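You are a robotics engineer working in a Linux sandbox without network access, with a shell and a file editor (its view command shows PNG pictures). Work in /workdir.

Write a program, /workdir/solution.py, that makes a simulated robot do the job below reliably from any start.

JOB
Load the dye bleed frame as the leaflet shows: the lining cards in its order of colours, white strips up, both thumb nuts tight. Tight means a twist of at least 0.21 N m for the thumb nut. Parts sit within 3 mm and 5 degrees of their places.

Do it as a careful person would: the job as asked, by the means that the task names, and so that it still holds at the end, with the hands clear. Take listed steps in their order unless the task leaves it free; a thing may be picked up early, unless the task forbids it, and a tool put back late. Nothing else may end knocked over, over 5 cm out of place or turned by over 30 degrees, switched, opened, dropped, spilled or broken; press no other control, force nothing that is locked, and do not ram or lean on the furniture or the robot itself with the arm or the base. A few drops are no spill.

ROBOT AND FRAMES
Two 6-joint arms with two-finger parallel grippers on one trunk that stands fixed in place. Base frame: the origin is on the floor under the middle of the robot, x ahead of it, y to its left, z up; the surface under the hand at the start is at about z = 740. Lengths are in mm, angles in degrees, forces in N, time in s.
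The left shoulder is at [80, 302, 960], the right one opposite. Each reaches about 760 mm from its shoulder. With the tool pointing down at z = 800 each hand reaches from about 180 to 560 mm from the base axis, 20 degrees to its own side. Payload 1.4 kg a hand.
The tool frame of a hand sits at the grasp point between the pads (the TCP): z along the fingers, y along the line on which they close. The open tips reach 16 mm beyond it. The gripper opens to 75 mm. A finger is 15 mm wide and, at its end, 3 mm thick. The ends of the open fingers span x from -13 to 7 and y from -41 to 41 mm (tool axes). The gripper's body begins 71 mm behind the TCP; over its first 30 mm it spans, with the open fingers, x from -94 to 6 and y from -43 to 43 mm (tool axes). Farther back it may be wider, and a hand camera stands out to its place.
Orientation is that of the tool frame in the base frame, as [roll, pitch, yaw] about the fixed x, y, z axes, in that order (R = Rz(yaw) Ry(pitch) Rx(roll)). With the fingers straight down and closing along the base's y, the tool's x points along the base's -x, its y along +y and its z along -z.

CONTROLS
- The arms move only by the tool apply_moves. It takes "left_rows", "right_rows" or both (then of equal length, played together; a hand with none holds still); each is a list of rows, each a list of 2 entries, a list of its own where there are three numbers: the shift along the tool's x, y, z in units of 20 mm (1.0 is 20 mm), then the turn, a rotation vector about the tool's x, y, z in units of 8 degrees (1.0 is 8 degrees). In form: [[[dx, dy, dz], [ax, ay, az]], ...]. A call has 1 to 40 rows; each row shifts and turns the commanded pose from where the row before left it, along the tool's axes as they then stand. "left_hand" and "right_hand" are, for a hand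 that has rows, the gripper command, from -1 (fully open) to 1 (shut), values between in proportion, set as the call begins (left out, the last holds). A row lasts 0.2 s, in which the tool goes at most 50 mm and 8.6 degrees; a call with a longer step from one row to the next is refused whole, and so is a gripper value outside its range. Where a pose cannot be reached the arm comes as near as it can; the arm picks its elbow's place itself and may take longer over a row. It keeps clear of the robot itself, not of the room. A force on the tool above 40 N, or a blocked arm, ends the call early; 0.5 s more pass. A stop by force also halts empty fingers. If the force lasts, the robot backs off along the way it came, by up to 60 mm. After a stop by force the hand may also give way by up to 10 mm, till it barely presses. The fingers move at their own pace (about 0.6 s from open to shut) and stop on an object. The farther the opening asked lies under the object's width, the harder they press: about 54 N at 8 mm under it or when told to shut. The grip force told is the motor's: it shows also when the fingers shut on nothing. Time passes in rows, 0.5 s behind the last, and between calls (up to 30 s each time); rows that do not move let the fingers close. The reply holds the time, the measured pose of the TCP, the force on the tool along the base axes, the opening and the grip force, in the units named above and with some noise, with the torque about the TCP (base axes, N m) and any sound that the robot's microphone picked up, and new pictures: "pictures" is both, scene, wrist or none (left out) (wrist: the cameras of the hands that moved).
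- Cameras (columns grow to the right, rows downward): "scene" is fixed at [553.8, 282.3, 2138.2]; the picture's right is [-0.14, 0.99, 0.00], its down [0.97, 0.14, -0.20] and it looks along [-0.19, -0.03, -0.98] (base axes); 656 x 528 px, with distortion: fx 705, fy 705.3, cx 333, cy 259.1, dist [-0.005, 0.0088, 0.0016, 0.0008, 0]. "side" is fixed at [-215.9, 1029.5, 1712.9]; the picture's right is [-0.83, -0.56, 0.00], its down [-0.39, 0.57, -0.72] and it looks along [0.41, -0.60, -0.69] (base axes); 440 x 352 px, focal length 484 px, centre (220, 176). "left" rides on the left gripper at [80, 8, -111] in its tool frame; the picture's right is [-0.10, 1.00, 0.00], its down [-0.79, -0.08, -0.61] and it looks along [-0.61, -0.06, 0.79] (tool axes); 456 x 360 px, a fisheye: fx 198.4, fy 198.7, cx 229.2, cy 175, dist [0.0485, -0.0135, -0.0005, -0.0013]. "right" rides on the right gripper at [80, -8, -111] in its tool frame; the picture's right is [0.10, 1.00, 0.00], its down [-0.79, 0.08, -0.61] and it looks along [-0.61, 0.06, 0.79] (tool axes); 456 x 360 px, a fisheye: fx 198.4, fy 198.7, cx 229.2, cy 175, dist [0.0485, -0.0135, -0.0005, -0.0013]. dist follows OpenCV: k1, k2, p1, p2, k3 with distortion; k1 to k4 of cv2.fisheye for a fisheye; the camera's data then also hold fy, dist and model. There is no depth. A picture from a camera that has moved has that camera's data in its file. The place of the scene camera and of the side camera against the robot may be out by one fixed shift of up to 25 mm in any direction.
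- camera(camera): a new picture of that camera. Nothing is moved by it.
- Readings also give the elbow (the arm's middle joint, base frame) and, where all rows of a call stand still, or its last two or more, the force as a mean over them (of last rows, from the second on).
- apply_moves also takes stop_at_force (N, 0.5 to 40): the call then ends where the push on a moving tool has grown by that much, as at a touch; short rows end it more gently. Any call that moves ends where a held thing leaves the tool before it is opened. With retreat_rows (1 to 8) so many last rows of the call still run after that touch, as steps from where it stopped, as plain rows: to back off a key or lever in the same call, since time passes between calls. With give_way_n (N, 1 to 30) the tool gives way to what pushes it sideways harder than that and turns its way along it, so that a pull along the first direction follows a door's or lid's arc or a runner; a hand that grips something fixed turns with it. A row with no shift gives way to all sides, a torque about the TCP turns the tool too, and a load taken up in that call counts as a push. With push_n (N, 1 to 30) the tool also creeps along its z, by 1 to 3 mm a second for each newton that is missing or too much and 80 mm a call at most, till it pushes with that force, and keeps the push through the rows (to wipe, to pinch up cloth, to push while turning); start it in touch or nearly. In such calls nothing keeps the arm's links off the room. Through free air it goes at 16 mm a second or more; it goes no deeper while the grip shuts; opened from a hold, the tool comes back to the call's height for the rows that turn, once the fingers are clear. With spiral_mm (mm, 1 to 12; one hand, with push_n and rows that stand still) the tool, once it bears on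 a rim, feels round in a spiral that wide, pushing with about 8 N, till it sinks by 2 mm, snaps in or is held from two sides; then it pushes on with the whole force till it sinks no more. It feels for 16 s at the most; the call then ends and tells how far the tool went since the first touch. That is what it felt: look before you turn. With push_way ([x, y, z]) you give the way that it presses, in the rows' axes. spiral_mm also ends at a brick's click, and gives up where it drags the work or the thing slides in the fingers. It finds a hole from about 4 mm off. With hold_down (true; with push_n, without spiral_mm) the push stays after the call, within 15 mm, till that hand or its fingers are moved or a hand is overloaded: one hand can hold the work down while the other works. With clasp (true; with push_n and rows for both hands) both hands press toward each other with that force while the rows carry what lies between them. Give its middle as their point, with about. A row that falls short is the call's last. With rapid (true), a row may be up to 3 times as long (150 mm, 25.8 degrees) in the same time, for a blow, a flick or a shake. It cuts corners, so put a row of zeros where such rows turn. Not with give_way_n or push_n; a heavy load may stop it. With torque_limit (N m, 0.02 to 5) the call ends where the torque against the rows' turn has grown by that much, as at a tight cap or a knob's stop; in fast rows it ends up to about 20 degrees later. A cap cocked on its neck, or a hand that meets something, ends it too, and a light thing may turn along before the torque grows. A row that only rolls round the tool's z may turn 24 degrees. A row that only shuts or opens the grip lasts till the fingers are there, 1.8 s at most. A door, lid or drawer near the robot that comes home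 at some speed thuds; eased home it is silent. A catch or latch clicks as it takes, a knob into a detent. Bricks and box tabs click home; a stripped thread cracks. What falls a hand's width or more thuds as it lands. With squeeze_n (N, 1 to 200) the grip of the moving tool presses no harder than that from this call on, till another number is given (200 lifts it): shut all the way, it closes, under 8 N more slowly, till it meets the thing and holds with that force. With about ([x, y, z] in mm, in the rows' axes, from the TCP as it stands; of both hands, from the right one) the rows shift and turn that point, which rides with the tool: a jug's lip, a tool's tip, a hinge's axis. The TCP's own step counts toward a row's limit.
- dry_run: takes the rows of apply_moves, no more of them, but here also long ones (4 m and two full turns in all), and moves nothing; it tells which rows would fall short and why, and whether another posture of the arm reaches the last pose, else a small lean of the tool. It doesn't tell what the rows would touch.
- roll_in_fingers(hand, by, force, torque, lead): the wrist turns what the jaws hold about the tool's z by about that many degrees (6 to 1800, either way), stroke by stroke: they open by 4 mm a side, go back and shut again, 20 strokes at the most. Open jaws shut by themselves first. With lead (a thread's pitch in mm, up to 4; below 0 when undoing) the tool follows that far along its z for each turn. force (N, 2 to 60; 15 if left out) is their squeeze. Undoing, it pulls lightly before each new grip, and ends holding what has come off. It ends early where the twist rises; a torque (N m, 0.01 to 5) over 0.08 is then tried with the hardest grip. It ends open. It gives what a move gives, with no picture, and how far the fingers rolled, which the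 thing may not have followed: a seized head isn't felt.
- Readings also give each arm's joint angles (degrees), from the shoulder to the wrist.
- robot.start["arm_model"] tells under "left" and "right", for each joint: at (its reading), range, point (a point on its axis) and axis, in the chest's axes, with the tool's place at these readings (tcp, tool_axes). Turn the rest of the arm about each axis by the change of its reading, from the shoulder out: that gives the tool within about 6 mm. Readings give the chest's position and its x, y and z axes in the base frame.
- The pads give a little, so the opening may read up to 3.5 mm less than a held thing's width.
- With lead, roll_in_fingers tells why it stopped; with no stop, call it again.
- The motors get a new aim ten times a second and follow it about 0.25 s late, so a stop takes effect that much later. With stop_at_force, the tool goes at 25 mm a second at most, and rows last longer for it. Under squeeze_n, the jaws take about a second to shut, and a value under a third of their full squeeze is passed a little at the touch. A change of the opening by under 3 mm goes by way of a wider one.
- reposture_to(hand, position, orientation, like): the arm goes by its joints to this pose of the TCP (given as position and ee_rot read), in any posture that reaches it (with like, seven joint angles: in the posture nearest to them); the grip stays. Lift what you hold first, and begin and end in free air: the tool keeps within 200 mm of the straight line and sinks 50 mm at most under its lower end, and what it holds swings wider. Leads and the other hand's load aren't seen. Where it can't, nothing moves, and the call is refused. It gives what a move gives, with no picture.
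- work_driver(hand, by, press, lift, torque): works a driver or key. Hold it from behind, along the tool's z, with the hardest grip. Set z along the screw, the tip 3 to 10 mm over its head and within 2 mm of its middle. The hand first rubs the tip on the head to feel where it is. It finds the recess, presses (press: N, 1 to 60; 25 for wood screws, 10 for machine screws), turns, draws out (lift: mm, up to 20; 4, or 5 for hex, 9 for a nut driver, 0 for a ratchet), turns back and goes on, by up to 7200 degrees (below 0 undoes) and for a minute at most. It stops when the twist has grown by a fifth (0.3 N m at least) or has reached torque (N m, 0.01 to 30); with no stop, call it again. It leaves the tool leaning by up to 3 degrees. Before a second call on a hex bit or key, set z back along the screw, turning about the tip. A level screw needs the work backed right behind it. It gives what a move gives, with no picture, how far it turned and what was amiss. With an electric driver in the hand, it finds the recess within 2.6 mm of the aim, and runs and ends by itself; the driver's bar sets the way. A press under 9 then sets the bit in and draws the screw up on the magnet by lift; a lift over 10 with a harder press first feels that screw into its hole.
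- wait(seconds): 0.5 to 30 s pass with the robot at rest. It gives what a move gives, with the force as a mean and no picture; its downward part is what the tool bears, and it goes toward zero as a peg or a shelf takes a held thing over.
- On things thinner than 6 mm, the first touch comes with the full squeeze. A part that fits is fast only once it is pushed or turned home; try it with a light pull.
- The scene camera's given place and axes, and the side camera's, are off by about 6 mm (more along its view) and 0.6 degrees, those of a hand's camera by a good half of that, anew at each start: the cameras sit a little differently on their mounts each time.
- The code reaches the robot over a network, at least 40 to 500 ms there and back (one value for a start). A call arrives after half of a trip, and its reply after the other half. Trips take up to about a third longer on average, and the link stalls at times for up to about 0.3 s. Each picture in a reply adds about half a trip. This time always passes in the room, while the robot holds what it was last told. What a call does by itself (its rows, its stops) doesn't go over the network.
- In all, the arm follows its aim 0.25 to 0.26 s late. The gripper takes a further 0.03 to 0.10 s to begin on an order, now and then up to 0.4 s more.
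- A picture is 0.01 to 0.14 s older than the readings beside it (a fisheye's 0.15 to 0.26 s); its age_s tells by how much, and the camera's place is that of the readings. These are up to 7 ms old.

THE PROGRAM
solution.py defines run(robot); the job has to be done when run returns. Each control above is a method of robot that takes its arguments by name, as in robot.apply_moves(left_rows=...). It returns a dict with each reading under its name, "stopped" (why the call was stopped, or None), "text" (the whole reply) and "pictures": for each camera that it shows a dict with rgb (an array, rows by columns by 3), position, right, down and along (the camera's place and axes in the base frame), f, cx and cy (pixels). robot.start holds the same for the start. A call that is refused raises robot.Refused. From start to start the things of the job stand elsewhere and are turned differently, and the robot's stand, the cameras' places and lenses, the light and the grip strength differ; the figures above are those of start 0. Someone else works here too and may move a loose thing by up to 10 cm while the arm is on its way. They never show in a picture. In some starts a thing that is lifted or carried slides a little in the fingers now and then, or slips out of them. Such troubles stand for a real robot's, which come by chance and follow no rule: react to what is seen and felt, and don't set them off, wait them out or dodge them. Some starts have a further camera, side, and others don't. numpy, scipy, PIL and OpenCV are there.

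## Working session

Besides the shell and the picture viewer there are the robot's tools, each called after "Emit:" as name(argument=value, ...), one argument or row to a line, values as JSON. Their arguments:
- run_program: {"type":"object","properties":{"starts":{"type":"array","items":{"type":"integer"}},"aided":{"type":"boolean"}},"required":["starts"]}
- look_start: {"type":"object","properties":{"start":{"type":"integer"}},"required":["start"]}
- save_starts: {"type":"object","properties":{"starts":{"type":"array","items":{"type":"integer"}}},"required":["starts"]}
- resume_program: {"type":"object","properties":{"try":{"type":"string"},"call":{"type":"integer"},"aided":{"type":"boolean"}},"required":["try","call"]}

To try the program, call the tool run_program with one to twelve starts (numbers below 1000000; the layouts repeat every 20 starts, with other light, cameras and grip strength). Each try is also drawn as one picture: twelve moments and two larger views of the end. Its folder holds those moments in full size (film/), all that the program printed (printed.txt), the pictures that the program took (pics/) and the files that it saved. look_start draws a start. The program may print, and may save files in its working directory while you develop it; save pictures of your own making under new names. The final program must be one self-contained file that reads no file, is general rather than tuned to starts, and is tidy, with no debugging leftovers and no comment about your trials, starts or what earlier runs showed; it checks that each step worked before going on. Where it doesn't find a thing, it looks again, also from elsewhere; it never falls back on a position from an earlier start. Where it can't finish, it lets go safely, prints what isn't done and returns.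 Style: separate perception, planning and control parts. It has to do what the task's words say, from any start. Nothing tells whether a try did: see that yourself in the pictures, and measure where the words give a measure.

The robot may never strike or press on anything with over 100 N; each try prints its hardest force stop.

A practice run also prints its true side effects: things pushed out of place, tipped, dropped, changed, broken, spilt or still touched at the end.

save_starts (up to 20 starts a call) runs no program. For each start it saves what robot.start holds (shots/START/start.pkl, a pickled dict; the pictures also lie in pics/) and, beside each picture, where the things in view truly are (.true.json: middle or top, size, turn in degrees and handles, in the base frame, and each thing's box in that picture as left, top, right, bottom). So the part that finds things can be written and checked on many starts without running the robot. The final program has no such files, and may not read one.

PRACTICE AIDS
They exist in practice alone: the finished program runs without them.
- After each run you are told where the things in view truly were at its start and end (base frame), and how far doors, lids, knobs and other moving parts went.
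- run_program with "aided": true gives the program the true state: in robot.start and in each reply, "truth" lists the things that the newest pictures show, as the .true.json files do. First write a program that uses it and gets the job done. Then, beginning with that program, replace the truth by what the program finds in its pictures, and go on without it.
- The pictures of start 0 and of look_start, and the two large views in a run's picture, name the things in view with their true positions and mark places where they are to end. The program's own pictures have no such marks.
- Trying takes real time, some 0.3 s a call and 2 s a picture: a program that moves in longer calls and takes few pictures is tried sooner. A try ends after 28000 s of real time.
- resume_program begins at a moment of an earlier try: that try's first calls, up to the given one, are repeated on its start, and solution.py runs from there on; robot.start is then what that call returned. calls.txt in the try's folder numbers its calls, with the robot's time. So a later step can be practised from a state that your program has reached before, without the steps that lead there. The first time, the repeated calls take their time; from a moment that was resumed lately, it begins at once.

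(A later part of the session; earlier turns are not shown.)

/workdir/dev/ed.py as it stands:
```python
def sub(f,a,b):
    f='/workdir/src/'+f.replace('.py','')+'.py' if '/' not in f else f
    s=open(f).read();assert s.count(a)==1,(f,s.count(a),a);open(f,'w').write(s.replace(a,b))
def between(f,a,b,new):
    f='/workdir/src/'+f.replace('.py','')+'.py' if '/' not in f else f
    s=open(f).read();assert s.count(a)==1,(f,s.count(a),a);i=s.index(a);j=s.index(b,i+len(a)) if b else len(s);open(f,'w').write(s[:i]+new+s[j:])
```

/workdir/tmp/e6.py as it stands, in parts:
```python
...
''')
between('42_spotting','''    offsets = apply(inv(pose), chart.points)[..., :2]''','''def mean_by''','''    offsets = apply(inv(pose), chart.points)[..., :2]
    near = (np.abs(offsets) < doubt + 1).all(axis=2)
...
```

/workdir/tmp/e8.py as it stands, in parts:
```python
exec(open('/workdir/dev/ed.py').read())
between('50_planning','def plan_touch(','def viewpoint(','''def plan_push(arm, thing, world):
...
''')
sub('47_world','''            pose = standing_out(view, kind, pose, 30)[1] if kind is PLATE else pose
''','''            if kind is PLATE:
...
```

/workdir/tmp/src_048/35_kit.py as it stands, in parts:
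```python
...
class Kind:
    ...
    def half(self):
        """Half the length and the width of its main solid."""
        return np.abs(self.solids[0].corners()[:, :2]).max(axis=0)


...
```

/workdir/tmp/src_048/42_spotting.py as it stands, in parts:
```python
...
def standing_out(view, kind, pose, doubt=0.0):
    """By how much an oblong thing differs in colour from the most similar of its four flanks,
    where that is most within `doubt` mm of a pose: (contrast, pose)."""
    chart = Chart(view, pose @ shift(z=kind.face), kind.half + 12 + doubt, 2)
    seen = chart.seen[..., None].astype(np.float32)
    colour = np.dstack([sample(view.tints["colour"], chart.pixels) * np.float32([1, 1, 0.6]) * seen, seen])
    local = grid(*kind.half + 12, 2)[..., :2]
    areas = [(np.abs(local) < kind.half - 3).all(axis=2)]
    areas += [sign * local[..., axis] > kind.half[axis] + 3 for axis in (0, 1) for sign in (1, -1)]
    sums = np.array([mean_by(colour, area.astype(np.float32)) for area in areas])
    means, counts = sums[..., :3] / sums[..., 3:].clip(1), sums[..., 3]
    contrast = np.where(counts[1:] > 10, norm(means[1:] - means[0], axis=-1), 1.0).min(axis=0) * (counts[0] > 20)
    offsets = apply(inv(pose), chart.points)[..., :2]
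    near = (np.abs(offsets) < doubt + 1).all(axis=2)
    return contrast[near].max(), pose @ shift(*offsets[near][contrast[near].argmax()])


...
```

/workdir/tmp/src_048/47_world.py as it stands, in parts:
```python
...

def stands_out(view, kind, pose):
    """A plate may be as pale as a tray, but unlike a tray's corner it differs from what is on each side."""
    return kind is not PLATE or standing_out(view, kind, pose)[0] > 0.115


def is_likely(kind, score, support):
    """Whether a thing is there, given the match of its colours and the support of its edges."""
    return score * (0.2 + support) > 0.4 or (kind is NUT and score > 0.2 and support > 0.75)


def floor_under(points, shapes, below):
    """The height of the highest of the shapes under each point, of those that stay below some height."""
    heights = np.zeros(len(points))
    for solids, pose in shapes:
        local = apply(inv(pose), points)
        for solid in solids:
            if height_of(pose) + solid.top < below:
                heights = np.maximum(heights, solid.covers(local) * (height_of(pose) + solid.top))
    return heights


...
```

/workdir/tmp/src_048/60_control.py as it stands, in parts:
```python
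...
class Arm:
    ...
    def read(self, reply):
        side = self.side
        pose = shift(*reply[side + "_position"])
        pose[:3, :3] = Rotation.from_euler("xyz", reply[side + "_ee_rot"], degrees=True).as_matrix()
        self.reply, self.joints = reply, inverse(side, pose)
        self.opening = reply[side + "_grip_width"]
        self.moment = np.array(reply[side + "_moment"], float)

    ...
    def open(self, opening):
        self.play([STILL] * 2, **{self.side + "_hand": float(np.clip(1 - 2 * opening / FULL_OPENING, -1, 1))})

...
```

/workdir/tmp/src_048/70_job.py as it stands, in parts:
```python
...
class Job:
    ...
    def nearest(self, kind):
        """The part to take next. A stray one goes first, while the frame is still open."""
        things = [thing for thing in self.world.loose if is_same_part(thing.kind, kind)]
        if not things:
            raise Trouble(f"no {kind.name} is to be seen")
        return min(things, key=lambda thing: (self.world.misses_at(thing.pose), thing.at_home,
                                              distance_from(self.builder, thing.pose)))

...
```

```bash
cd /workdir; python3 - <<'EOF'
exec(open('/workdir/dev/ed.py').read())
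old=open('/workdir/tmp/src_038/47_world.py').read()
old=old[old.index('def stands_out('):old.index('def floor_under(')]
between('47_world','def stands_out(','def is_likely(',old)
sub('42_spotting','''    areas += [sign * local[..., axis] > kind.half[axis] + 3 for axis in (0, 1) for sign in (1, -1)]
''','''    areas += [(sign * local[..., axis] > kind.half[axis] + 3) & (np.abs(local) < kind.half)[..., 1 - axis]
              for axis in (0, 1) for sign in (1, -1)]
''')
sub('70_job','''        if not things:
            raise''','''        if not things:
            self.world.misses.clear()
            raise''')
EOF
cat dev/pl3.py; (python3 dev/pl3.py > tmp/pl3.out 2>&1 &) ; for s in 8006 8011; do echo "== $s"; grep -n "TROUBLE\|=== FILL" runs/048_start$s/out.txt | cut -c1-110 | grep -B1 TROUBLE | head -8; done;  awk '/FILL 12/{f=1} f' runs/048_start8006/out.txt | grep -v "held \|level base\|follow\|seated\|FILLED\|survey\|cal " | cut -c1-170 | head -44
```

```text
# plates in parked scene pictures of runs + shots: count found / ghost against truth
exec(open('/workdir/dev/snap.py').read())
import os,collections
P=pickle.load(open('/workdir/tmp/pseudo.pkl','rb'))
def one(a):
    cv2.setNumThreads(1)
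    if a.startswith('runs'):
        i=int(a.split('start')[1]);f=sorted(glob.glob(f'/workdir/{a}/pics/*scene.png'))
        if len(f)<2: return []
        p=pic_of(f[1]);v=View(p,camera_pose(p))
    else:
        i=int(a);R.start=start(i);j=Job(R());p=R.start['pictures']['scene'];v=View(p,camera_pose(p)).without([s for a_ in j.arms for s in a_.shapes()])
    w=World();w.outline = Chart(v, shift(*BENCH_MIDDLE), BENCH_EXTENT, 4).bench_outline();w.leaflet = Thing(LEAFLET, spot_leaflet(v));v=w.bench_in(v)
    w.add_from(v,[BASE])
    if not w.base: return []
    T=P[i%20];b=[t for t in T if t[0]=='base'][0];off=b[1]-w.base.pose[:2,3]
    if norm(off)>45: return []
    for t in T:
        if t[0] in KINDS and KINDS[t[0]] in LAYERS and t[0]!='plate': w.loose.append(Thing(KINDS[t[0]],lying(*(t[1]-off),t[2],12)))
    w.add_from(v,[PLATE]);F=[t for t in w.loose if t.kind is PLATE];TP=[t for t in T if t[0]=='plate']
    same=lambda f,t:norm(f.pose[:2,3]+off-t[1])<21 and abs(wrap(yaw_of(f.pose)-t[2],180))<12
    vis=lambda t:v.shows(v.project(apply(lying(*(t[1]-off),t[2],12),PLATE.solids[0].corners()))).mean()>.99
    out=[(a,'ghost',f.pose[:2,3].round(),round(float(standing_out(v,PLATE,f.pose)[0]),3)) for f in F if not any(same(f,t) for t in TP)]
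    out+=[(a,'missed',(t[1]-off).round()) for t in TP if vis(t) and not any(same(f,t) for f in F)]
    out+=[(a,'ok',float(standing_out(v,PLATE,f.pose)[0])) for f in F if any(same(f,t) for t in TP)]
    return out
import multiprocessing as mp
A=sorted(x[9:] for x in glob.glob('/workdir/runs/0[23][0-9]_start*') if os.path.exists(x+'/snap00.pkl'))+sorted(os.listdir('/workdir/shots'))
r=sum(mp.Pool(2).map(one,A),[])
for x in r:
    if x[1]!='ok': print(x)
print(len(A),collections.Counter(x[1] for x in r),np.percentile([x[2] for x in r if x[1]=='ok'],[0,1,5,50]))
== 8006
492: 870.8 #486 === FILL 11 purple card
500: 905.3 #504 !!! TROUBLE the left arm was stopped: stopped in row 18 (left hand): the held thing left the t
--
557: 997.6 #557 === FILL 12 plate
560:1005.2 #560 !!! TROUBLE the plate is not where it was
562:1011.5 #563 === FILL 12 plate
567:1024.0 #567 !!! TROUBLE the plate is not where it was
569:1030.4 #570 === FILL 12 plate
== 8011
21:  84.1 #24 === FILL 0 pin
47: 158.8 #67 !!! TROUBLE the left arm was stopped: stopped in row 1 (left hand): the held thing left the tool
--
508:1081.0 #576 === FILL 10 plate
511:1090.4 #579 !!! TROUBLE the plate is not where it was
--
601:1233.1 #653 === FILL 12 plate
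605:1246.9 #658 !!! TROUBLE the plate is not where it was
 997.6 #557 === FILL 12 plate
 997.6 #557 pick left plate [481.39 628.16 752.  ]
1005.2 #560     level plate [1.61 4.12 2.13 0.28 0.32 0.2 ] sup 1.00 ev 83 z 14.1 v276
1005.2 #560 !!! TROUBLE the plate is not where it was
1011.5 #563 === FILL 12 plate
1019.8 #565     level plate [ 0.59  3.3   2.26  0.27 -0.14 -0.27] sup 0.70 ev 64 z 14.3 v278
1019.8 #565     level plate [-0.08  0.05  2.15  0.25 -0.18  0.13] sup 0.70 ev 63 z 14.2 v279
1019.8 #565 pick left plate [478.34 629.51 752.  ]
1024.0 #567     level plate [-0.49 -0.94  2.29  0.12  0.33  0.21] sup 0.98 ev 81 z 14.3 v280
1024.0 #567 !!! TROUBLE the plate is not where it was
1030.4 #570 === FILL 12 plate
1039.5 #572     level plate [ 1.19  2.27  1.15 -0.21 -0.07 -0.21] sup 0.69 ev 64 z 13.1 v282
1039.5 #572     level plate [-0.02  0.6   1.34 -0.16 -0.06  0.1 ] sup 0.68 ev 63 z 13.3 v283
1039.5 #572 pick left plate [479.49 629.84 752.  ]
1043.7 #574     level plate [-1.07  0.01  1.76  0.26  0.25  0.14] sup 0.98 ev 83 z 13.8 v284
1043.7 #574 !!! TROUBLE the plate is not where it was
1050.0 #577 === FILL 12 plate
1072.0 #584 RETRIEVE
1072.0 #584   suspects []
1076.3 #586   seek plate [array([755.42,  75.35])] v292
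1076.3 #586 PUSH left plate None
1076.3 #586 pick left plate [773.87  75.08 740.  ]
1076.3 #586 !!! TROUBLE the plate cannot be gripped
1086.5 #589 === FILL 12 plate
1108.5 #596 RETRIEVE
1108.5 #596   suspects []
1112.8 #598   seek plate [] v300
1125.5 #601   seek plate [array([774.26,  54.64])] v301
1125.5 #601 PUSH left plate None
1125.5 #601 pick left plate [795.18  68.17 740.  ]
1125.5 #601 !!! TROUBLE the plate cannot be gripped
1134.7 #604 === FILL 12 plate
1156.5 #611 RETRIEVE
1156.5 #611   suspects []
1160.8 #613   seek plate [] v309
1173.2 #616   seek plate [array([772.6 ,  55.97])] v310
1173.2 #616 PUSH left plate None
1173.2 #616 pick left plate [793.01  69.21 740.  ]
1173.2 #616 !!! TROUBLE the plate cannot be gripped
1182.3 #619 === FILL 12 plate
1204.5 #626 RETRIEVE
1204.5 #626   suspects []
1208.8 #628   seek plate [] v318
1221.4 #631   seek plate [array([773.62,  54.65])] v319
```

```bash
cd /workdir && cat tmp/pl3.out | tail -40 && wc -l src/*.py && ps aux | grep python | head
```

```text
    83 src/10_geometry.py
    77 src/20_arm_model.py
   167 src/30_solids.py
    74 src/35_kit.py
   230 src/40_edges.py
   134 src/42_spotting.py
    85 src/45_calibration.py
   509 src/47_world.py
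   447 src/50_planning.py
   198 src/60_control.py
   186 src/65_insertion.py
   457 src/70_job.py
  2647 total
agent    17866  0.0  0.0   4320  2632 ?        S    12:39   0:00 grep python
```

```bash
cd /workdir && cat src/47_world.py
```

```text
# ======================================================================================
# Perception: what lies where on the bench, and what the leaflet says.
# ======================================================================================

BENCH_MIDDLE, BENCH_EXTENT = np.array([470.0, 0.0, BENCH]), (330, 900)
CLEAR_MATCH, NEARBY = 0.6, 45.0
HOPS = [shift(y=4), shift(y=-4), shift(z=5), shift(z=-5), turn(x=2), turn(x=-2)]


class Trouble(Exception):
    """Something is not as it should be."""


def spot_leaflet(view):
    """The leaflet's pose, from its foot: a wide filled strip with bare bench before and beside it."""
    chart = Chart(view, shift(*BENCH_MIDDLE), (400, 900), 4)
    filled, seen, found = chart.share("filled"), chart.seen.astype(np.float32), []
    for yaw in span(12, 3):
        x, y, _ = np.moveaxis(apply(turn(z=-yaw), grid(100, 280, 4)), -1, 0)
        beyond = np.abs(y) - LEAFLET.width / 2
        areas = [(x > 0) & (x < 40) & (beyond < 0), (x < 0) & (x > -20) & (beyond < 0),
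                 (x > 0) & (x < 24) & (beyond > 10) & (beyond < 40)]
        strip, front, flanks = (mean_by(filled, weights) / mean_by(seen, weights).clip(0.5)
                                for weights in ((area / area.sum()).astype(np.float32) for area in areas))
        score = (strip - front - 0.5 * flanks) * (chart.points[..., 0] > 500)
        at = np.unravel_index(score.argmax(), score.shape)
        found.append((score[at], lying(*chart.points[at][:2], yaw)))
    return max(found, key=lambda match: match[0])[1] @ turn(y=-LEAFLET_SLOPE) @ shift(x=LEAFLET_HEIGHT / 2)


def read_leaflet(view, pose):
    """The cards' colours in the order of the leaflet's pictures, or None if it cannot be read."""
    chart = Chart(view, pose, (135, 205), 2)
    colour = np.log(sample(view.rgb, chart.pixels, cv2.INTER_LINEAR) + 8.0)
    hue = (colour[..., [0, 2]] - colour[..., [1]]).astype(np.float32)
    hue -= np.median(hue[chart.seen], axis=0) if chart.seen.any() else 0
    places = {}
    for name, red, blue, _ in PALETTE:
        if name in CARDS and name not in places:
            way = unit(np.array([red, blue]))
            purity = (hue @ way - 1.5 * np.abs(hue @ [-way[1], way[0]])).clip(0) * chart.seen
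            patches = cv2.blur(purity, (15, 7))
            if patches.max() < 0.05:
                return None
            places[name] = apply(inv(pose), chart.points[np.unravel_index(patches.argmax(), patches.shape)])
    if chart.seen[len(chart.seen) // 3:-10].mean() < 0.97:
        return None
    top = max(place[0] for place in places.values())
    return sorted(places, key=lambda name: (round((top - places[name][0]) / LEAFLET_ROW), -places[name][1]))


class Thing:
    """`view` is the view in which it was spotted, if any; a part `at_home` has its place on the pin tray."""

    def __init__(self, kind, pose, view=None, at_home=False):
        self.kind, self.pose, self.view, self.at_home = kind, pose, view, at_home

    @property
    def shape(self):
        return self.kind.solids, self.pose

    def is_over(self, other):
        return other.kind.solids[0].covers(apply(inv(other.pose), self.pose[:3, 3]))

    def gap_to(self, other):
        """How far the other thing's middle lies beyond this one's outline."""
        return np.max(np.abs(apply(inv(self.pose), other.pose[:3, 3])[:2]) - self.kind.half)


class World:
    """The things on the bench, and the parts that are built in, with their poses on the base.
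    `leniency` grows with each failed try and lets fainter edges pass, for things that lie in a shadow."""

    def __init__(self):
        self.outline, self.leaflet, self.leniency = None, None, 0.0
        self.fixtures, self.loose, self.built, self.misses = [], [], [], []

    # ---- what is known

    @property
    def base(self):
        return next((thing for thing in self.fixtures if thing.kind is BASE), None)

    @property
    def trays(self):
        return [thing for thing in self.fixtures if thing.kind is not BASE]

    def lacking(self, kind):
        """How many things of a kind are not accounted for."""
        known = [thing.kind for thing in self.fixtures + self.loose] + [built for built, _ in self.built]
        return max(0, KIT[kind] - sum(is_same_part(kind, other) for other in known))

    def homes(self, kind):
        return [tray.pose @ home for tray in self.trays if tray.kind is PIN_TRAY for home in HOMES.get(kind, [])]

    def stack(self, deck):
        return [(kind.solids, deck @ seat) for kind, seat in self.built]

    def posts(self, deck):
        """What stands up from a base with the given pose, and so may hide a part."""
        return [(SHANKS, deck)] + [(kind.solids, deck @ seat) for kind, seat in self.built if kind in (PIN, NUT)]

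    def shapes(self, but=None):
        things = [thing for thing in [self.leaflet] + self.fixtures + self.loose if thing and thing is not but]
        return [thing.shape for thing in things] + (self.stack(self.base.pose) if self.built else [])

    def shapes_near(self, thing):
        return [shape for shape in self.shapes(thing) if norm((shape[1] - thing.pose)[:2, 3]) < 200]

    def lying_on(self, fixture):
        return [thing for thing in self.loose if thing.is_over(fixture)]

    def tray_under(self, thing):
        return next((tray for tray in self.trays if thing.is_over(tray)), None)

    def rested(self, thing, pose):
        """The pose in which a part comes to rest on what lies beneath it, from near a given one.
        A layer that clearly leans keeps its tilt."""
        level, half = levelled(pose), thing.kind.half - 3
        feet = np.array(list(itertools.product(*(np.linspace(-h, h, int(h) + 1) for h in half * (half > 3)), [0])))
        bearers = self.fixtures + [other for other in self.loose if other.kind in LAYERS and thing.kind not in LAYERS]
        shapes = [bearer.shape for bearer in bearers] + (self.stack(self.base.pose) if self.built else [])
        floor = floor_under(apply(level, feet), shapes, height_of(pose) + 20)
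        if thing.kind in LAYERS and tilt_of(pose) > 8:
            return shift(z=np.max(BENCH + floor - apply(pose, feet)[:, 2])) @ pose
        plane = np.c_[np.ones(len(feet)), feet[:, :2]]
        limits = [(None, None)] + [(-0.7, 0.7) if np.ptp(along) else (0, 0) for along in feet.T[:2]]
        height, slope_x, slope_y = linprog([1, 0, 0], -plane, -floor, bounds=limits).x
        return levelled(pose, height) @ turn(*np.degrees(np.arctan([slope_y, -slope_x])))

    # ---- changes

    def move(self, thing, pose):
        """Gives a fixture a new pose; it takes along what lies on it."""
        for rider in self.lying_on(thing):
            rider.pose = pose @ inv(thing.pose) @ rider.pose
        thing.pose = pose

    def put(self, kind, pose):
        self.loose.append(Thing(FALLEN_PIN, pose @ turn(z=90)) if kind is PIN_BY_ENDS else Thing(kind, pose))

    def misses_at(self, pose):
        return sum(norm(place - pose[:2, 3]) < 15 for place in self.misses)

    def miss(self, thing):
        """Notes that a part was not there; one at home is only given up the second time."""
        if thing in self.loose and (not thing.at_home or self.misses_at(thing.pose)):
            self.loose.remove(thing)
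        self.misses.append(thing.pose[:2, 3])

    # ---- finding things

    def survey(self, view):
        """Finds everything anew, as far as a picture of the whole bench shows it."""
        self.outline = Chart(view, shift(*BENCH_MIDDLE), BENCH_EXTENT, 4).bench_outline()
        self.leaflet = Thing(LEAFLET, spot_leaflet(view))
        view = self.bench_in(view)
        for thing in self.fixtures:
            self.follow(view.without([other.shape for other in self.fixtures if other is not thing]), thing)
        self.loose = [thing for thing in self.loose if thing.at_home
                      or (thing.kind in PARTS and not view.shows(view.project(thing.pose[:3, 3])))]
        self.add_from(view, [*FIXTURES, *PARTS])

    def bench_in(self, view):
        return view.within(np.c_[self.outline, np.full(len(self.outline), BENCH)]).without([self.leaflet.shape])

    def follow(self, view, thing):
        """Brings a fixture's pose up to date, if the view shows it well."""
        bare = Kind(thing.kind.name, thing.kind.solids[:1], thing.kind.face, thing.kind.width)
        score, pose = spot_near(view, Thing(bare, thing.pose), 130)
        if score > CLEAR_MATCH:
            self.move(thing, levelled(fit_level(view, thing.kind, pose, 4, []).pose, 0.0))
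            thing.view = view

    def add_from(self, view, kinds):
        """Adds the lacking things of some kinds that a view shows on the bench or on the trays."""
        for kind in kinds:
            if self.lacking(kind) and kind in FIXTURES:
                self.fixtures += self.spot(view.without([thing.shape for thing in self.fixtures]), kind, 0.0)
                if kind is PIN_TRAY:
                    self.loose += [Thing(part, home, at_home=True) for part in HOMES for home in self.homes(part)]
            elif self.lacking(kind) and self.base:
                known = [thing.shape for thing in [self.base] + self.loose] + self.stack(self.base.pose)
                for part in self.spot(view.without(known), kind, RAIL_TOP * (kind in LAYERS + [WASHER])):
                    self.loose.append(self.grounded(view, part))

    def grounded(self, view, thing):
        """A thing moved along the line of sight till it rests on what is beneath it."""
        thing.pose = self.rested(thing, along_sight(view, thing.pose, height_of(self.rested(thing, thing.pose))))
        return thing

    def spot(self, view, kind, height):
        """The likeliest things of a kind that lie at some height, judged by their colours and edges.
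        Glare may make a tray look as pale as the plates on it, so these are placed by their contrast."""
        def allowed(points):
            on_bench = depth_within(self.outline, points) > kind.width / 2 - 25
            return on_bench & ~view.hidden(2 * points - view.pose[:3, 3], [self.leaflet.shape])

        count, cell, matches = self.lacking(kind), 1.5 if kind.width < 30 else 4 if kind is TRAY else 3, []
        for score, pose in spot(view, kind, BENCH_MIDDLE + height * UP, BENCH_EXTENT, cell, count + 5, allowed):
            if kind is PLATE:
                turned = [pose @ turn(z=yaw + quarter) for yaw in span(8, 4) for quarter in (0, 90)]
                _, pose = max((standing_out(view, kind, one, 30) for one in turned), key=lambda match: match[0])
            found, score = fit_level(view, kind, pose, 4, []), score * 0.7 ** self.misses_at(pose)
            if is_likely(kind, score, found.support) and stands_out(view, kind, found.pose):
                matches.append((score * (0.2 + found.support), Thing(kind, levelled(found.pose, height), view)))
        things = [thing for _, thing in sorted(matches, key=lambda match: -match[0])]
        return [thing for rank, thing in enumerate(things) if not any(map(thing.is_over, things[:rank]))][:count]

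    def suspects(self, scene, earlier, kind):
        """Where a lacking part may be: a pin where the scene has changed, or a part back at its home."""
        things = []
        if kind is PIN:
            places = self.homes(PIN) + [self.base.pose @ shift(*hole, HOLE_FLOOR) for hole in HOLES]
            view = compared(self.bench_in(scene), earlier).without([([Rod(8, 0, 63)], place) for place in places])
            things = [self.grounded(view, Thing(lie, pose)) for lie, least in ((FALLEN_PIN, 0.33), (PIN, 0.5))
                      for score, pose in spot(view, lie, BENCH_MIDDLE, BENCH_EXTENT, 1.5, 4) if score > least]
        things += [Thing(kind, home, at_home=True) for home in self.homes(kind)]
        return [thing for thing in things if self.misses_at(thing.pose) < 3 and not thing.is_over(self.base)
                and all(norm((thing.pose - other.pose)[:2, 3]) > 12 for other in self.loose)]

    def add_if_seen(self, view, thing):
        found = self.locate(view, thing, 10)
        if found:
            thing.pose = thing.pose if thing.at_home else self.rested(thing, found.pose)
            self.loose.append(thing)

    def add_from_base(self, sightings):
        """Adds a pin that stands or lies loose on the base, from several views with the base's pose in each."""
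        views = [(view.without(self.posts(deck) + [(DECK_LINES, deck)]), deck) for view, deck in sightings]
        places, found = grid(62, 46, 2).reshape(-1, 3) + DECK * UP, []
        trust = 0.8 ** np.array([self.misses_at(self.base.pose @ shift(*place)) for place in places])
        for kind, yaw in [(PIN, 0)] + [(FALLEN_PIN, yaw) for yaw in range(0, 180, 6)]:
            middle, way = (30 * UP, UP) if kind is PIN else (5 * UP, turn(z=yaw)[:3, 0])
            axes = places[:, None] + middle + np.outer(span(27, 6), way)
            scores = np.mean([np.sqrt(likeness_to_pin(view, apply(deck, axes))) for view, deck in views], axis=0) ** 2
            scores *= trust * (kind is PIN or (np.abs(places[:, :2]) < [59, 41]).all(axis=1))
            found.append((scores.max(), Thing(kind, self.base.pose @ shift(*places[scores.argmax()]) @ turn(z=yaw))))
        score, thing = max(found, key=lambda match: match[0])
        if score > 0.4:
            self.loose.append(thing)

    def add_from_top(self, view, deck, kind):
        """Adds a lacking washer or thumb nut that lies loose on the top plate."""
        top = next(deck @ seat @ shift(z=built.face) for built, seat in self.built if built is TOP_PLATE)
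        view = view.without([shape for shape in self.stack(deck) if height_of(shape[1]) > height_of(top) - 1])
        score, pose = spot_near(view, Thing(kind, top), 60)
        found = fit_level(view, kind, pose, 4, self.posts(deck))
        if self.lacking(kind) and is_likely(kind, score, found.support):
            self.loose.append(Thing(kind, levelled(found.pose), view))

    def is_filled(self, view, deck, kind, seat):
        """Whether a part shows in its seat; a thumb nut may stand anywhere on its thread."""
        seat = deck @ seat
        found = fit_seated(view, kind, seat, self.posts(deck) + [(BASE.solids, deck)] * (kind is PIN))
        if kind is PIN:
            miss = as_step(inv(seat) @ found.pose)
            return np.abs(miss[:2]).max() < 2.2 and miss[2] < 6 and found.support > 0.55 and found.evidence > 1
        miss = as_step(inv(seat) @ along_sight(view, found.pose, max(height_of(seat), height_of(found.pose))))
        sits = np.abs(miss[:2]).max() < 3.5 and miss[2] < (14 if kind is NUT else 3.5) and norm(miss[3:5]) < 6
        if kind in LAYERS:
            card = card_showing(view, seat @ shift(z=kind.face))
            is_right = card is kind if kind in CARDS.values() else not card
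            return sits and is_right and found.support > (0.5 if card else 0.6)
        return sits and found.support > {WASHER: 0.38, NUT: 0.3}[kind]

    def locate(self, view, thing, doubt, hidden_by=()):
        """The fit of a thing, sought by its edges near its pose, then by its colours within `doubt`."""
        kind, sag = thing.kind, 4.5 if thing.kind in LAYERS else 2.0
        others = [([solid for solid in solids if height_of(pose) + solid.top > height_of(thing.pose) + 1], pose)
                  for solids, pose in self.shapes_near(thing)] + list(hidden_by)
        found = fit_level(view, kind, thing.pose, min(doubt, 10.0), others, sag)
        if doubt > 10 and found.support < 0.75 and kind.solids[0].tint:
            _, start = spot_near(view.without(hidden_by), thing, doubt)
            found = max(found, fit_level(view, kind, start, 7, others, sag), key=lambda one: one.support)
            if kind.period == 360:
                turned = fit_level(view, kind, start @ turn(z=180), 7, others, sag)
                found = turned if turned.support > found.support + 0.1 else found
            if kind in LAYERS and found.support < 0.65:
                leaning = fit_leaning(view, kind, start, others)
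                found = leaning if leaning.support > max(0.55, found.support + 0.2) else found
        is_supported = found.support > LEAST_SUPPORT - self.leniency * (not is_same_part(kind, PIN))
        if kind is BASE:
            found.pose = self.refit_base(view, found.pose, list(hidden_by))
        return found if is_supported and stands_out(view.without(others), kind, found.pose) else None

    def find(self, view, thing, doubt):
        """Notes where a hand sees a loose part; tells how much higher it seems than what it rests on.
        A pin's edges are soft, so at home it is placed mostly by its tray."""
        if is_same_part(thing.kind, PIN) and thing.is_over(self.base):
            return height_of(self.locate_base(view, doubt))
        if self.may_be_hidden(thing):
            return self.find_by_fixture(view, thing, doubt)
        tray = self.tray_under(thing)
        if thing.at_home:
            seen = self.locate(view, tray, doubt)
            if not seen:
                raise Trouble("the pin tray is not where it was")
            self.move(tray, levelled(seen.pose, 0.0))
        found = self.require(view, thing, 4 if thing.at_home else doubt)
        offset = (found.pose - thing.pose)[:2, 3]
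        if thing.at_home:
            trust = np.clip(found.evidence / 40, 0, 0.45) if thing.kind is PIN else 1
            thing.pose = shift(*trust * offset) @ thing.pose
        else:
            seen = tray and norm(offset) > 12 and self.locate(view, tray, 35)
            if seen or (tray and norm(offset) < 18):
                self.move(tray, levelled(seen.pose, 0.0) if seen else shift(*offset) @ tray.pose)
            thing.pose = self.rested(thing, found.pose)
        return height_of(found.pose) - height_of(thing.pose)

    def may_be_hidden(self, thing):
        """Whether a part is a fallen pin, or a small one that lies on the bench beside the frame."""
        is_beside_frame = 0 < self.base.gap_to(thing) < NEARBY and not self.tray_under(thing)
        return thing.kind in ROLLERS or (thing.kind in (WASHER, NUT) and is_beside_frame)

    def find_by_fixture(self, view, thing, doubt):
        """A part beside a fixture is placed by that, which also tells the height and may hide it."""
        fixture, sag = min(self.fixtures, key=lambda one: one.gap_to(thing)), 0.0
        steep = unit(view.pose[:3, 3] - thing.pose[:3, 3])[2] > 0.5
        seen = steep and fixture.gap_to(thing) < NEARBY and self.locate(view, fixture, 10)
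        if seen and seen.support > 0.75:
            pose, sag = levelled(seen.pose, 0.0) @ inv(fixture.pose) @ thing.pose, height_of(seen.pose)
            self.move(fixture, levelled(seen.pose, 0.0))
            thing.pose, doubt = pose, doubt if doubt > 10 else 3
            view = View(view.picture, shift(z=-sag) @ view.pose, view.blind)
        face = apply(thing.pose, grid(*thing.kind.half - 3, 3).reshape(-1, 3) + thing.kind.face * UP)
        if not seen or np.mean(view.shows(view.project(face)) & ~view.hidden(face, self.shapes_near(thing), 1.5)) > 0.6:
            thing.pose = self.rested(thing, self.require(view, thing, doubt).pose)
        return sag

    def require(self, view, thing, doubt):
        found = self.locate(view, thing, doubt)
        if not found:
            self.miss(thing)
            raise Trouble(f"the {thing.kind.name} is not where it was")
        return found

    def locate_base(self, view, doubt, hidden_by=()):
        """The base's pose as a hand sees it just now."""
        found = self.locate(view, self.base, doubt, hidden_by)
        if not found:
            raise Trouble("the base is not where it was")
        self.move(self.base, levelled(found.pose, 0.0))
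        return found.pose

    def refit_base(self, view, deck, hidden_by):
        """The top plate may hide both ends of the base; then what sits on the studs tells where it is."""
        on_studs = [Mounted(solid, seat[:3, 3]) for kind, seat in self.built if kind in (WASHER, NUT)
                    for solid in kind.solids]
        if not on_studs:
            return deck
        others = hidden_by + [(kind.solids, deck @ seat) for kind, seat in self.built if kind not in (WASHER, NUT)]
        start = search(view, BASE.solids + on_studs, deck, [span(16), span(2), [0], [0], [0], [0]], others)
        return fit(view, BASE.solids + on_studs, start, [6, 6, 2, 0.5, 0.5, 4], others).pose

    def sight(self, view, thing, rough):
        """The fit of a big thing in all six freedoms; `rough` while the arm's errors are unknown.
        Small hops free a fit that has caught the wrong edge of a rail."""
        kind, others = thing.kind, self.shapes_near(thing)
        _, start = spot_near(view, thing, 90 if rough else 25)
        steps = [span(16, 2), span(16, 2), span(14, 7)] if rough else [span(7.5, 1.5), span(7.5, 1.5), span(4, 4)]

        def riders(pose):
            return [(solids, pose @ inv(thing.pose) @ place) for solids, place in others]

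        def refit(pose, radii):
            return fit(view, kind.solids, pose, [20, 20, 10, 4, 4, 10], riders(pose), radii=radii)

        starts = [search(view, kind.solids, start @ turn(z=yaw), steps + [[0], [0], span(4, 2)], riders(start))
                  for yaw in np.arange(0, kind.period, 180)]
        found = max((refit(pose, (5, 4, 3, 2, 1.25, 1.25)) for pose in starts), key=lambda one: one.support)
        for hop in HOPS:
            found = max(found, refit(found.pose @ hop, (2, 2, 1.25, 1.25)), key=lambda one: one.evidence)
        return found if found.support > LEAST_SUPPORT else None


def stands_out(view, kind, pose):
    """A plate may be as pale as a tray, but unlike a tray's corner it differs from what is on each side."""
    if kind is not PLATE:
        return True
    half = kind.half
    chart = Chart(view, pose @ shift(z=kind.face), half + 12, 2)
    local, colour = apply(inv(pose), chart.points)[..., :2], sample(view.tints["colour"], chart.pixels)
    inside = chart.seen & (np.abs(local) < half - 4).all(axis=2)
    if inside.sum() < 20:
        return False
    contrast = norm((colour - np.median(colour[inside], axis=0)) * [1, 1, 0.6], axis=2)
    sides = [chart.seen & (sign * local[..., axis] > half[axis] + 4) for axis in (0, 1) for sign in (1, -1)]
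    return all(np.median(contrast[side]) > 0.115 for side in sides if side.sum() > 10)


def is_likely(kind, score, support):
    """Whether a thing is there, given the match of its colours and the support of its edges."""
    return score * (0.2 + support) > 0.4 or (kind is NUT and score > 0.2 and support > 0.75)


def floor_under(points, shapes, below):
    """The height of the highest of the shapes under each point, of those that stay below some height."""
    heights = np.zeros(len(points))
    for solids, pose in shapes:
        local = apply(inv(pose), points)
        for solid in solids:
            if height_of(pose) + solid.top < below:
                heights = np.maximum(heights, solid.covers(local) * (height_of(pose) + solid.top))
    return heights


def along_sight(view, pose, height):
    """A pose moved along the line of sight to some height."""
    sight = pose[:3, 3] - view.pose[:3, 3]
    return shift(*sight * (height - height_of(pose)) / sight[2]) @ pose


def spot_near(view, thing, doubt):
    """The best match of a thing's colours within `doubt` mm of its own pose: (score, pose)."""
    kind, size = thing.kind, doubt + thing.kind.solids[0].reach + 25
    (score, pose), = spot(view, kind, thing.pose[:3, 3], (size, size), min(size / 70, kind.width / 7), 1,
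                          lambda points: norm(points[..., :2] - thing.pose[:2, 3], axis=-1) < doubt)
    back = yaw_of(thing.pose) - yaw_of(pose)
    return score, pose @ turn(z=back if kind.is_round else back - wrap(back, 180))


def card_showing(view, face):
    """The card whose colour shows on the upper face of the stack, if any."""
    chart = Chart(view, face, (30, 22), 2)
    shares = {card: chart.share(colour).sum() / (chart.seen.sum() + 1) for colour, card in CARDS.items()}
    card = max(shares, key=shares.get)
    return card if shares[card] > 0.3 else None


def fit_level(view, kind, pose, doubt, others, sag=0.1):
    """The fit of a lying thing whose place is known to within `doubt` mm, its height to about `sag`."""
    if kind in ROLLERS:
        return fit_roller(view, kind.solids[0], pose, int(doubt), others)
    steps = span(doubt, max(1.0, doubt / 7))
    yaws = span(0 if kind.is_round else 4, min(2.0, 110 / kind.solids[0].reach))
    heights = np.arange(-3, 10, 3) if sag > 3 else [0]
    start = search(view, kind.solids, pose, [steps, steps, heights, [0], [0], yaws], others)
    tilt = 0.5 if tilt_of(pose) < 2 else 3.0
    return fit(view, kind.solids, start, [6, 6, sag, tilt, tilt, 0.01 if kind.is_round else 4], others)


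def fit_leaning(view, kind, pose, others):
    """The fit of a layer that may lean on something."""
    pivot = kind.face * UP
    steps = [span(10, 2), span(10, 2), span(6, 6), span(24, 6), span(12, 12), span(4, 4)]
    start = search(view, kind.solids, levelled(pose), steps, others, pivot)
    return fit(view, kind.solids, start, [6, 6, 3, 8, 8, 4], others, radii=(4, 3, 2, 1.25, 1.25), pivot=pivot)


def fit_roller(view, roller, pose, doubt, others):
    """The fit of a fallen pin. Its edges are soft, so it is sought as a grey ridge between two flanks.
    Its place along its length is left alone as far as it is seen end on."""
    axis, best = pose @ roller.axis, Fit(pose)
    lengthwise = int(round(doubt * (1 - abs(unit(view.pose[:3, 3] - axis[:3, 3]) @ axis[:3, 0])) ** 2))
    along = np.abs(span(38))[:, None]
    body, beyond = ((area / area.sum()).astype(np.float32) for area in (along < 29, along > 32))
    for yaw in span(3 + doubt, 1.5):
        chart = Chart(view, axis @ turn(z=yaw), (lengthwise + 40, doubt + 10), 1)
        colour = cv2.blur(sample(view.tints["colour"], chart.pixels, cv2.INTER_LINEAR), (1, 3))
        crest = cv2.blur(colour, (3, 1))
        steps = np.array([[crest - np.roll(colour, side * width, axis=1) for side in (1, -1)] for width in range(4, 8)])
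        ridge = np.hypot(norm(steps[..., :2], axis=-1), 0.6 * steps[..., 2].clip(0)).min(axis=1).mean(axis=0)
        ridge *= np.exp(-(norm(crest[..., :2], axis=2) / 0.45) ** 2)
        seen = (chart.seen & ~view.hidden(chart.points, others)).astype(np.float32)
        ridge = 2 * seen * ridge / (ridge + 0.2)
        support = (mean_by(ridge, body) / mean_by(seen, body).clip(0.6) - mean_by(ridge, beyond) / 2)[40:-40, 10:-10]
        if support.max() > best.support:
            x, y = np.unravel_index(support.argmax(), support.shape)
            best = Fit(axis @ turn(z=yaw) @ shift(x - lengthwise, y - doubt) @ inv(roller.axis), support.max())
    return best


def likeness_to_pin(view, axes):
    """How much each row of points looks like the axis of a pin: of another colour than both its flanks."""
    across = 6.5 * unit(np.cross(axes - view.pose[:3, 3], axes[:, -1:] - axes[:, :1]))
    pixels = [view.project(axes + side * across) for side in (0, 1, -1)]
    crest, left, right = (sample(view.tints["colour"], at, cv2.INTER_LINEAR) for at in pixels)
    step = ((crest - left) * (crest - right) @ [1, 1, 0.36]).clip(0)
    return np.where(view.shows(pixels[0]), step / (step + 0.01), 0.25).mean(axis=1)


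def fit_seated(view, kind, seat, others):
    """The fit of a part at or somewhat above its seat."""
    start = search(view, kind.solids, seat, [span(1), span(1), np.arange(-2, 16, 0.5), [0], [0], [0]], others)
    return fit(view, kind.solids, start, [1, 1, 3, 2, 2, 0.01 if kind.is_round else 1.5], others)


def fit_held(view, kind, pose, others):
    """Two fits of a part in the fingers: where it was, and where it has slid or swung to (or None)."""
    pivot, spin = min(kind.face, HANDLING[kind].tips + 5) * UP, 0.01 if kind.is_round else 1.0
    steady = fit(view, kind.solids, pose, [1.0, 0.5, 0.4 if kind is PIN else 1.0, 1.2, 1.3, spin], others, pivot=pivot)
    best, best_evidence = None, steady.evidence + 2
    if kind is PIN:
        starts = [pose @ shift(z=z) for z in np.arange(-16, 6, 1.5)]
        spread, penalty = [0.3, 0.5, 1, 1.2, 0.3, spin], 0.25
    else:
        ranges = [[span(2.4, 0.6), [0], np.arange(-7, 2.1), [0], span(10, 1), [0]]]
        ranges += [[span(9, 1.5), span(1.5, 1.5), span(7.5, 1.5), [0], span(30, 2), [0]]] * int(steady.support < 0.7)
        starts = [search(view, kind.solids, steady.pose, steps, others, pivot) for steps in ranges]
        spread, penalty = [1.0, 0.5, 1.0, 1.2, 2.0, spin], 0.6
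    for start in starts:
        found = fit(view, kind.solids, start, spread, others, radii=(2, 1.25, 1.25), pivot=pivot)
        step = as_step(inv(steady.pose) @ found.pose, pivot)
        evidence = found.evidence - penalty * norm(step[:3]) - 0.25 * abs(step[4])
        if evidence > best_evidence and found.support > LEAST_SUPPORT:
            best, best_evidence = found, evidence
    return steady, best
```

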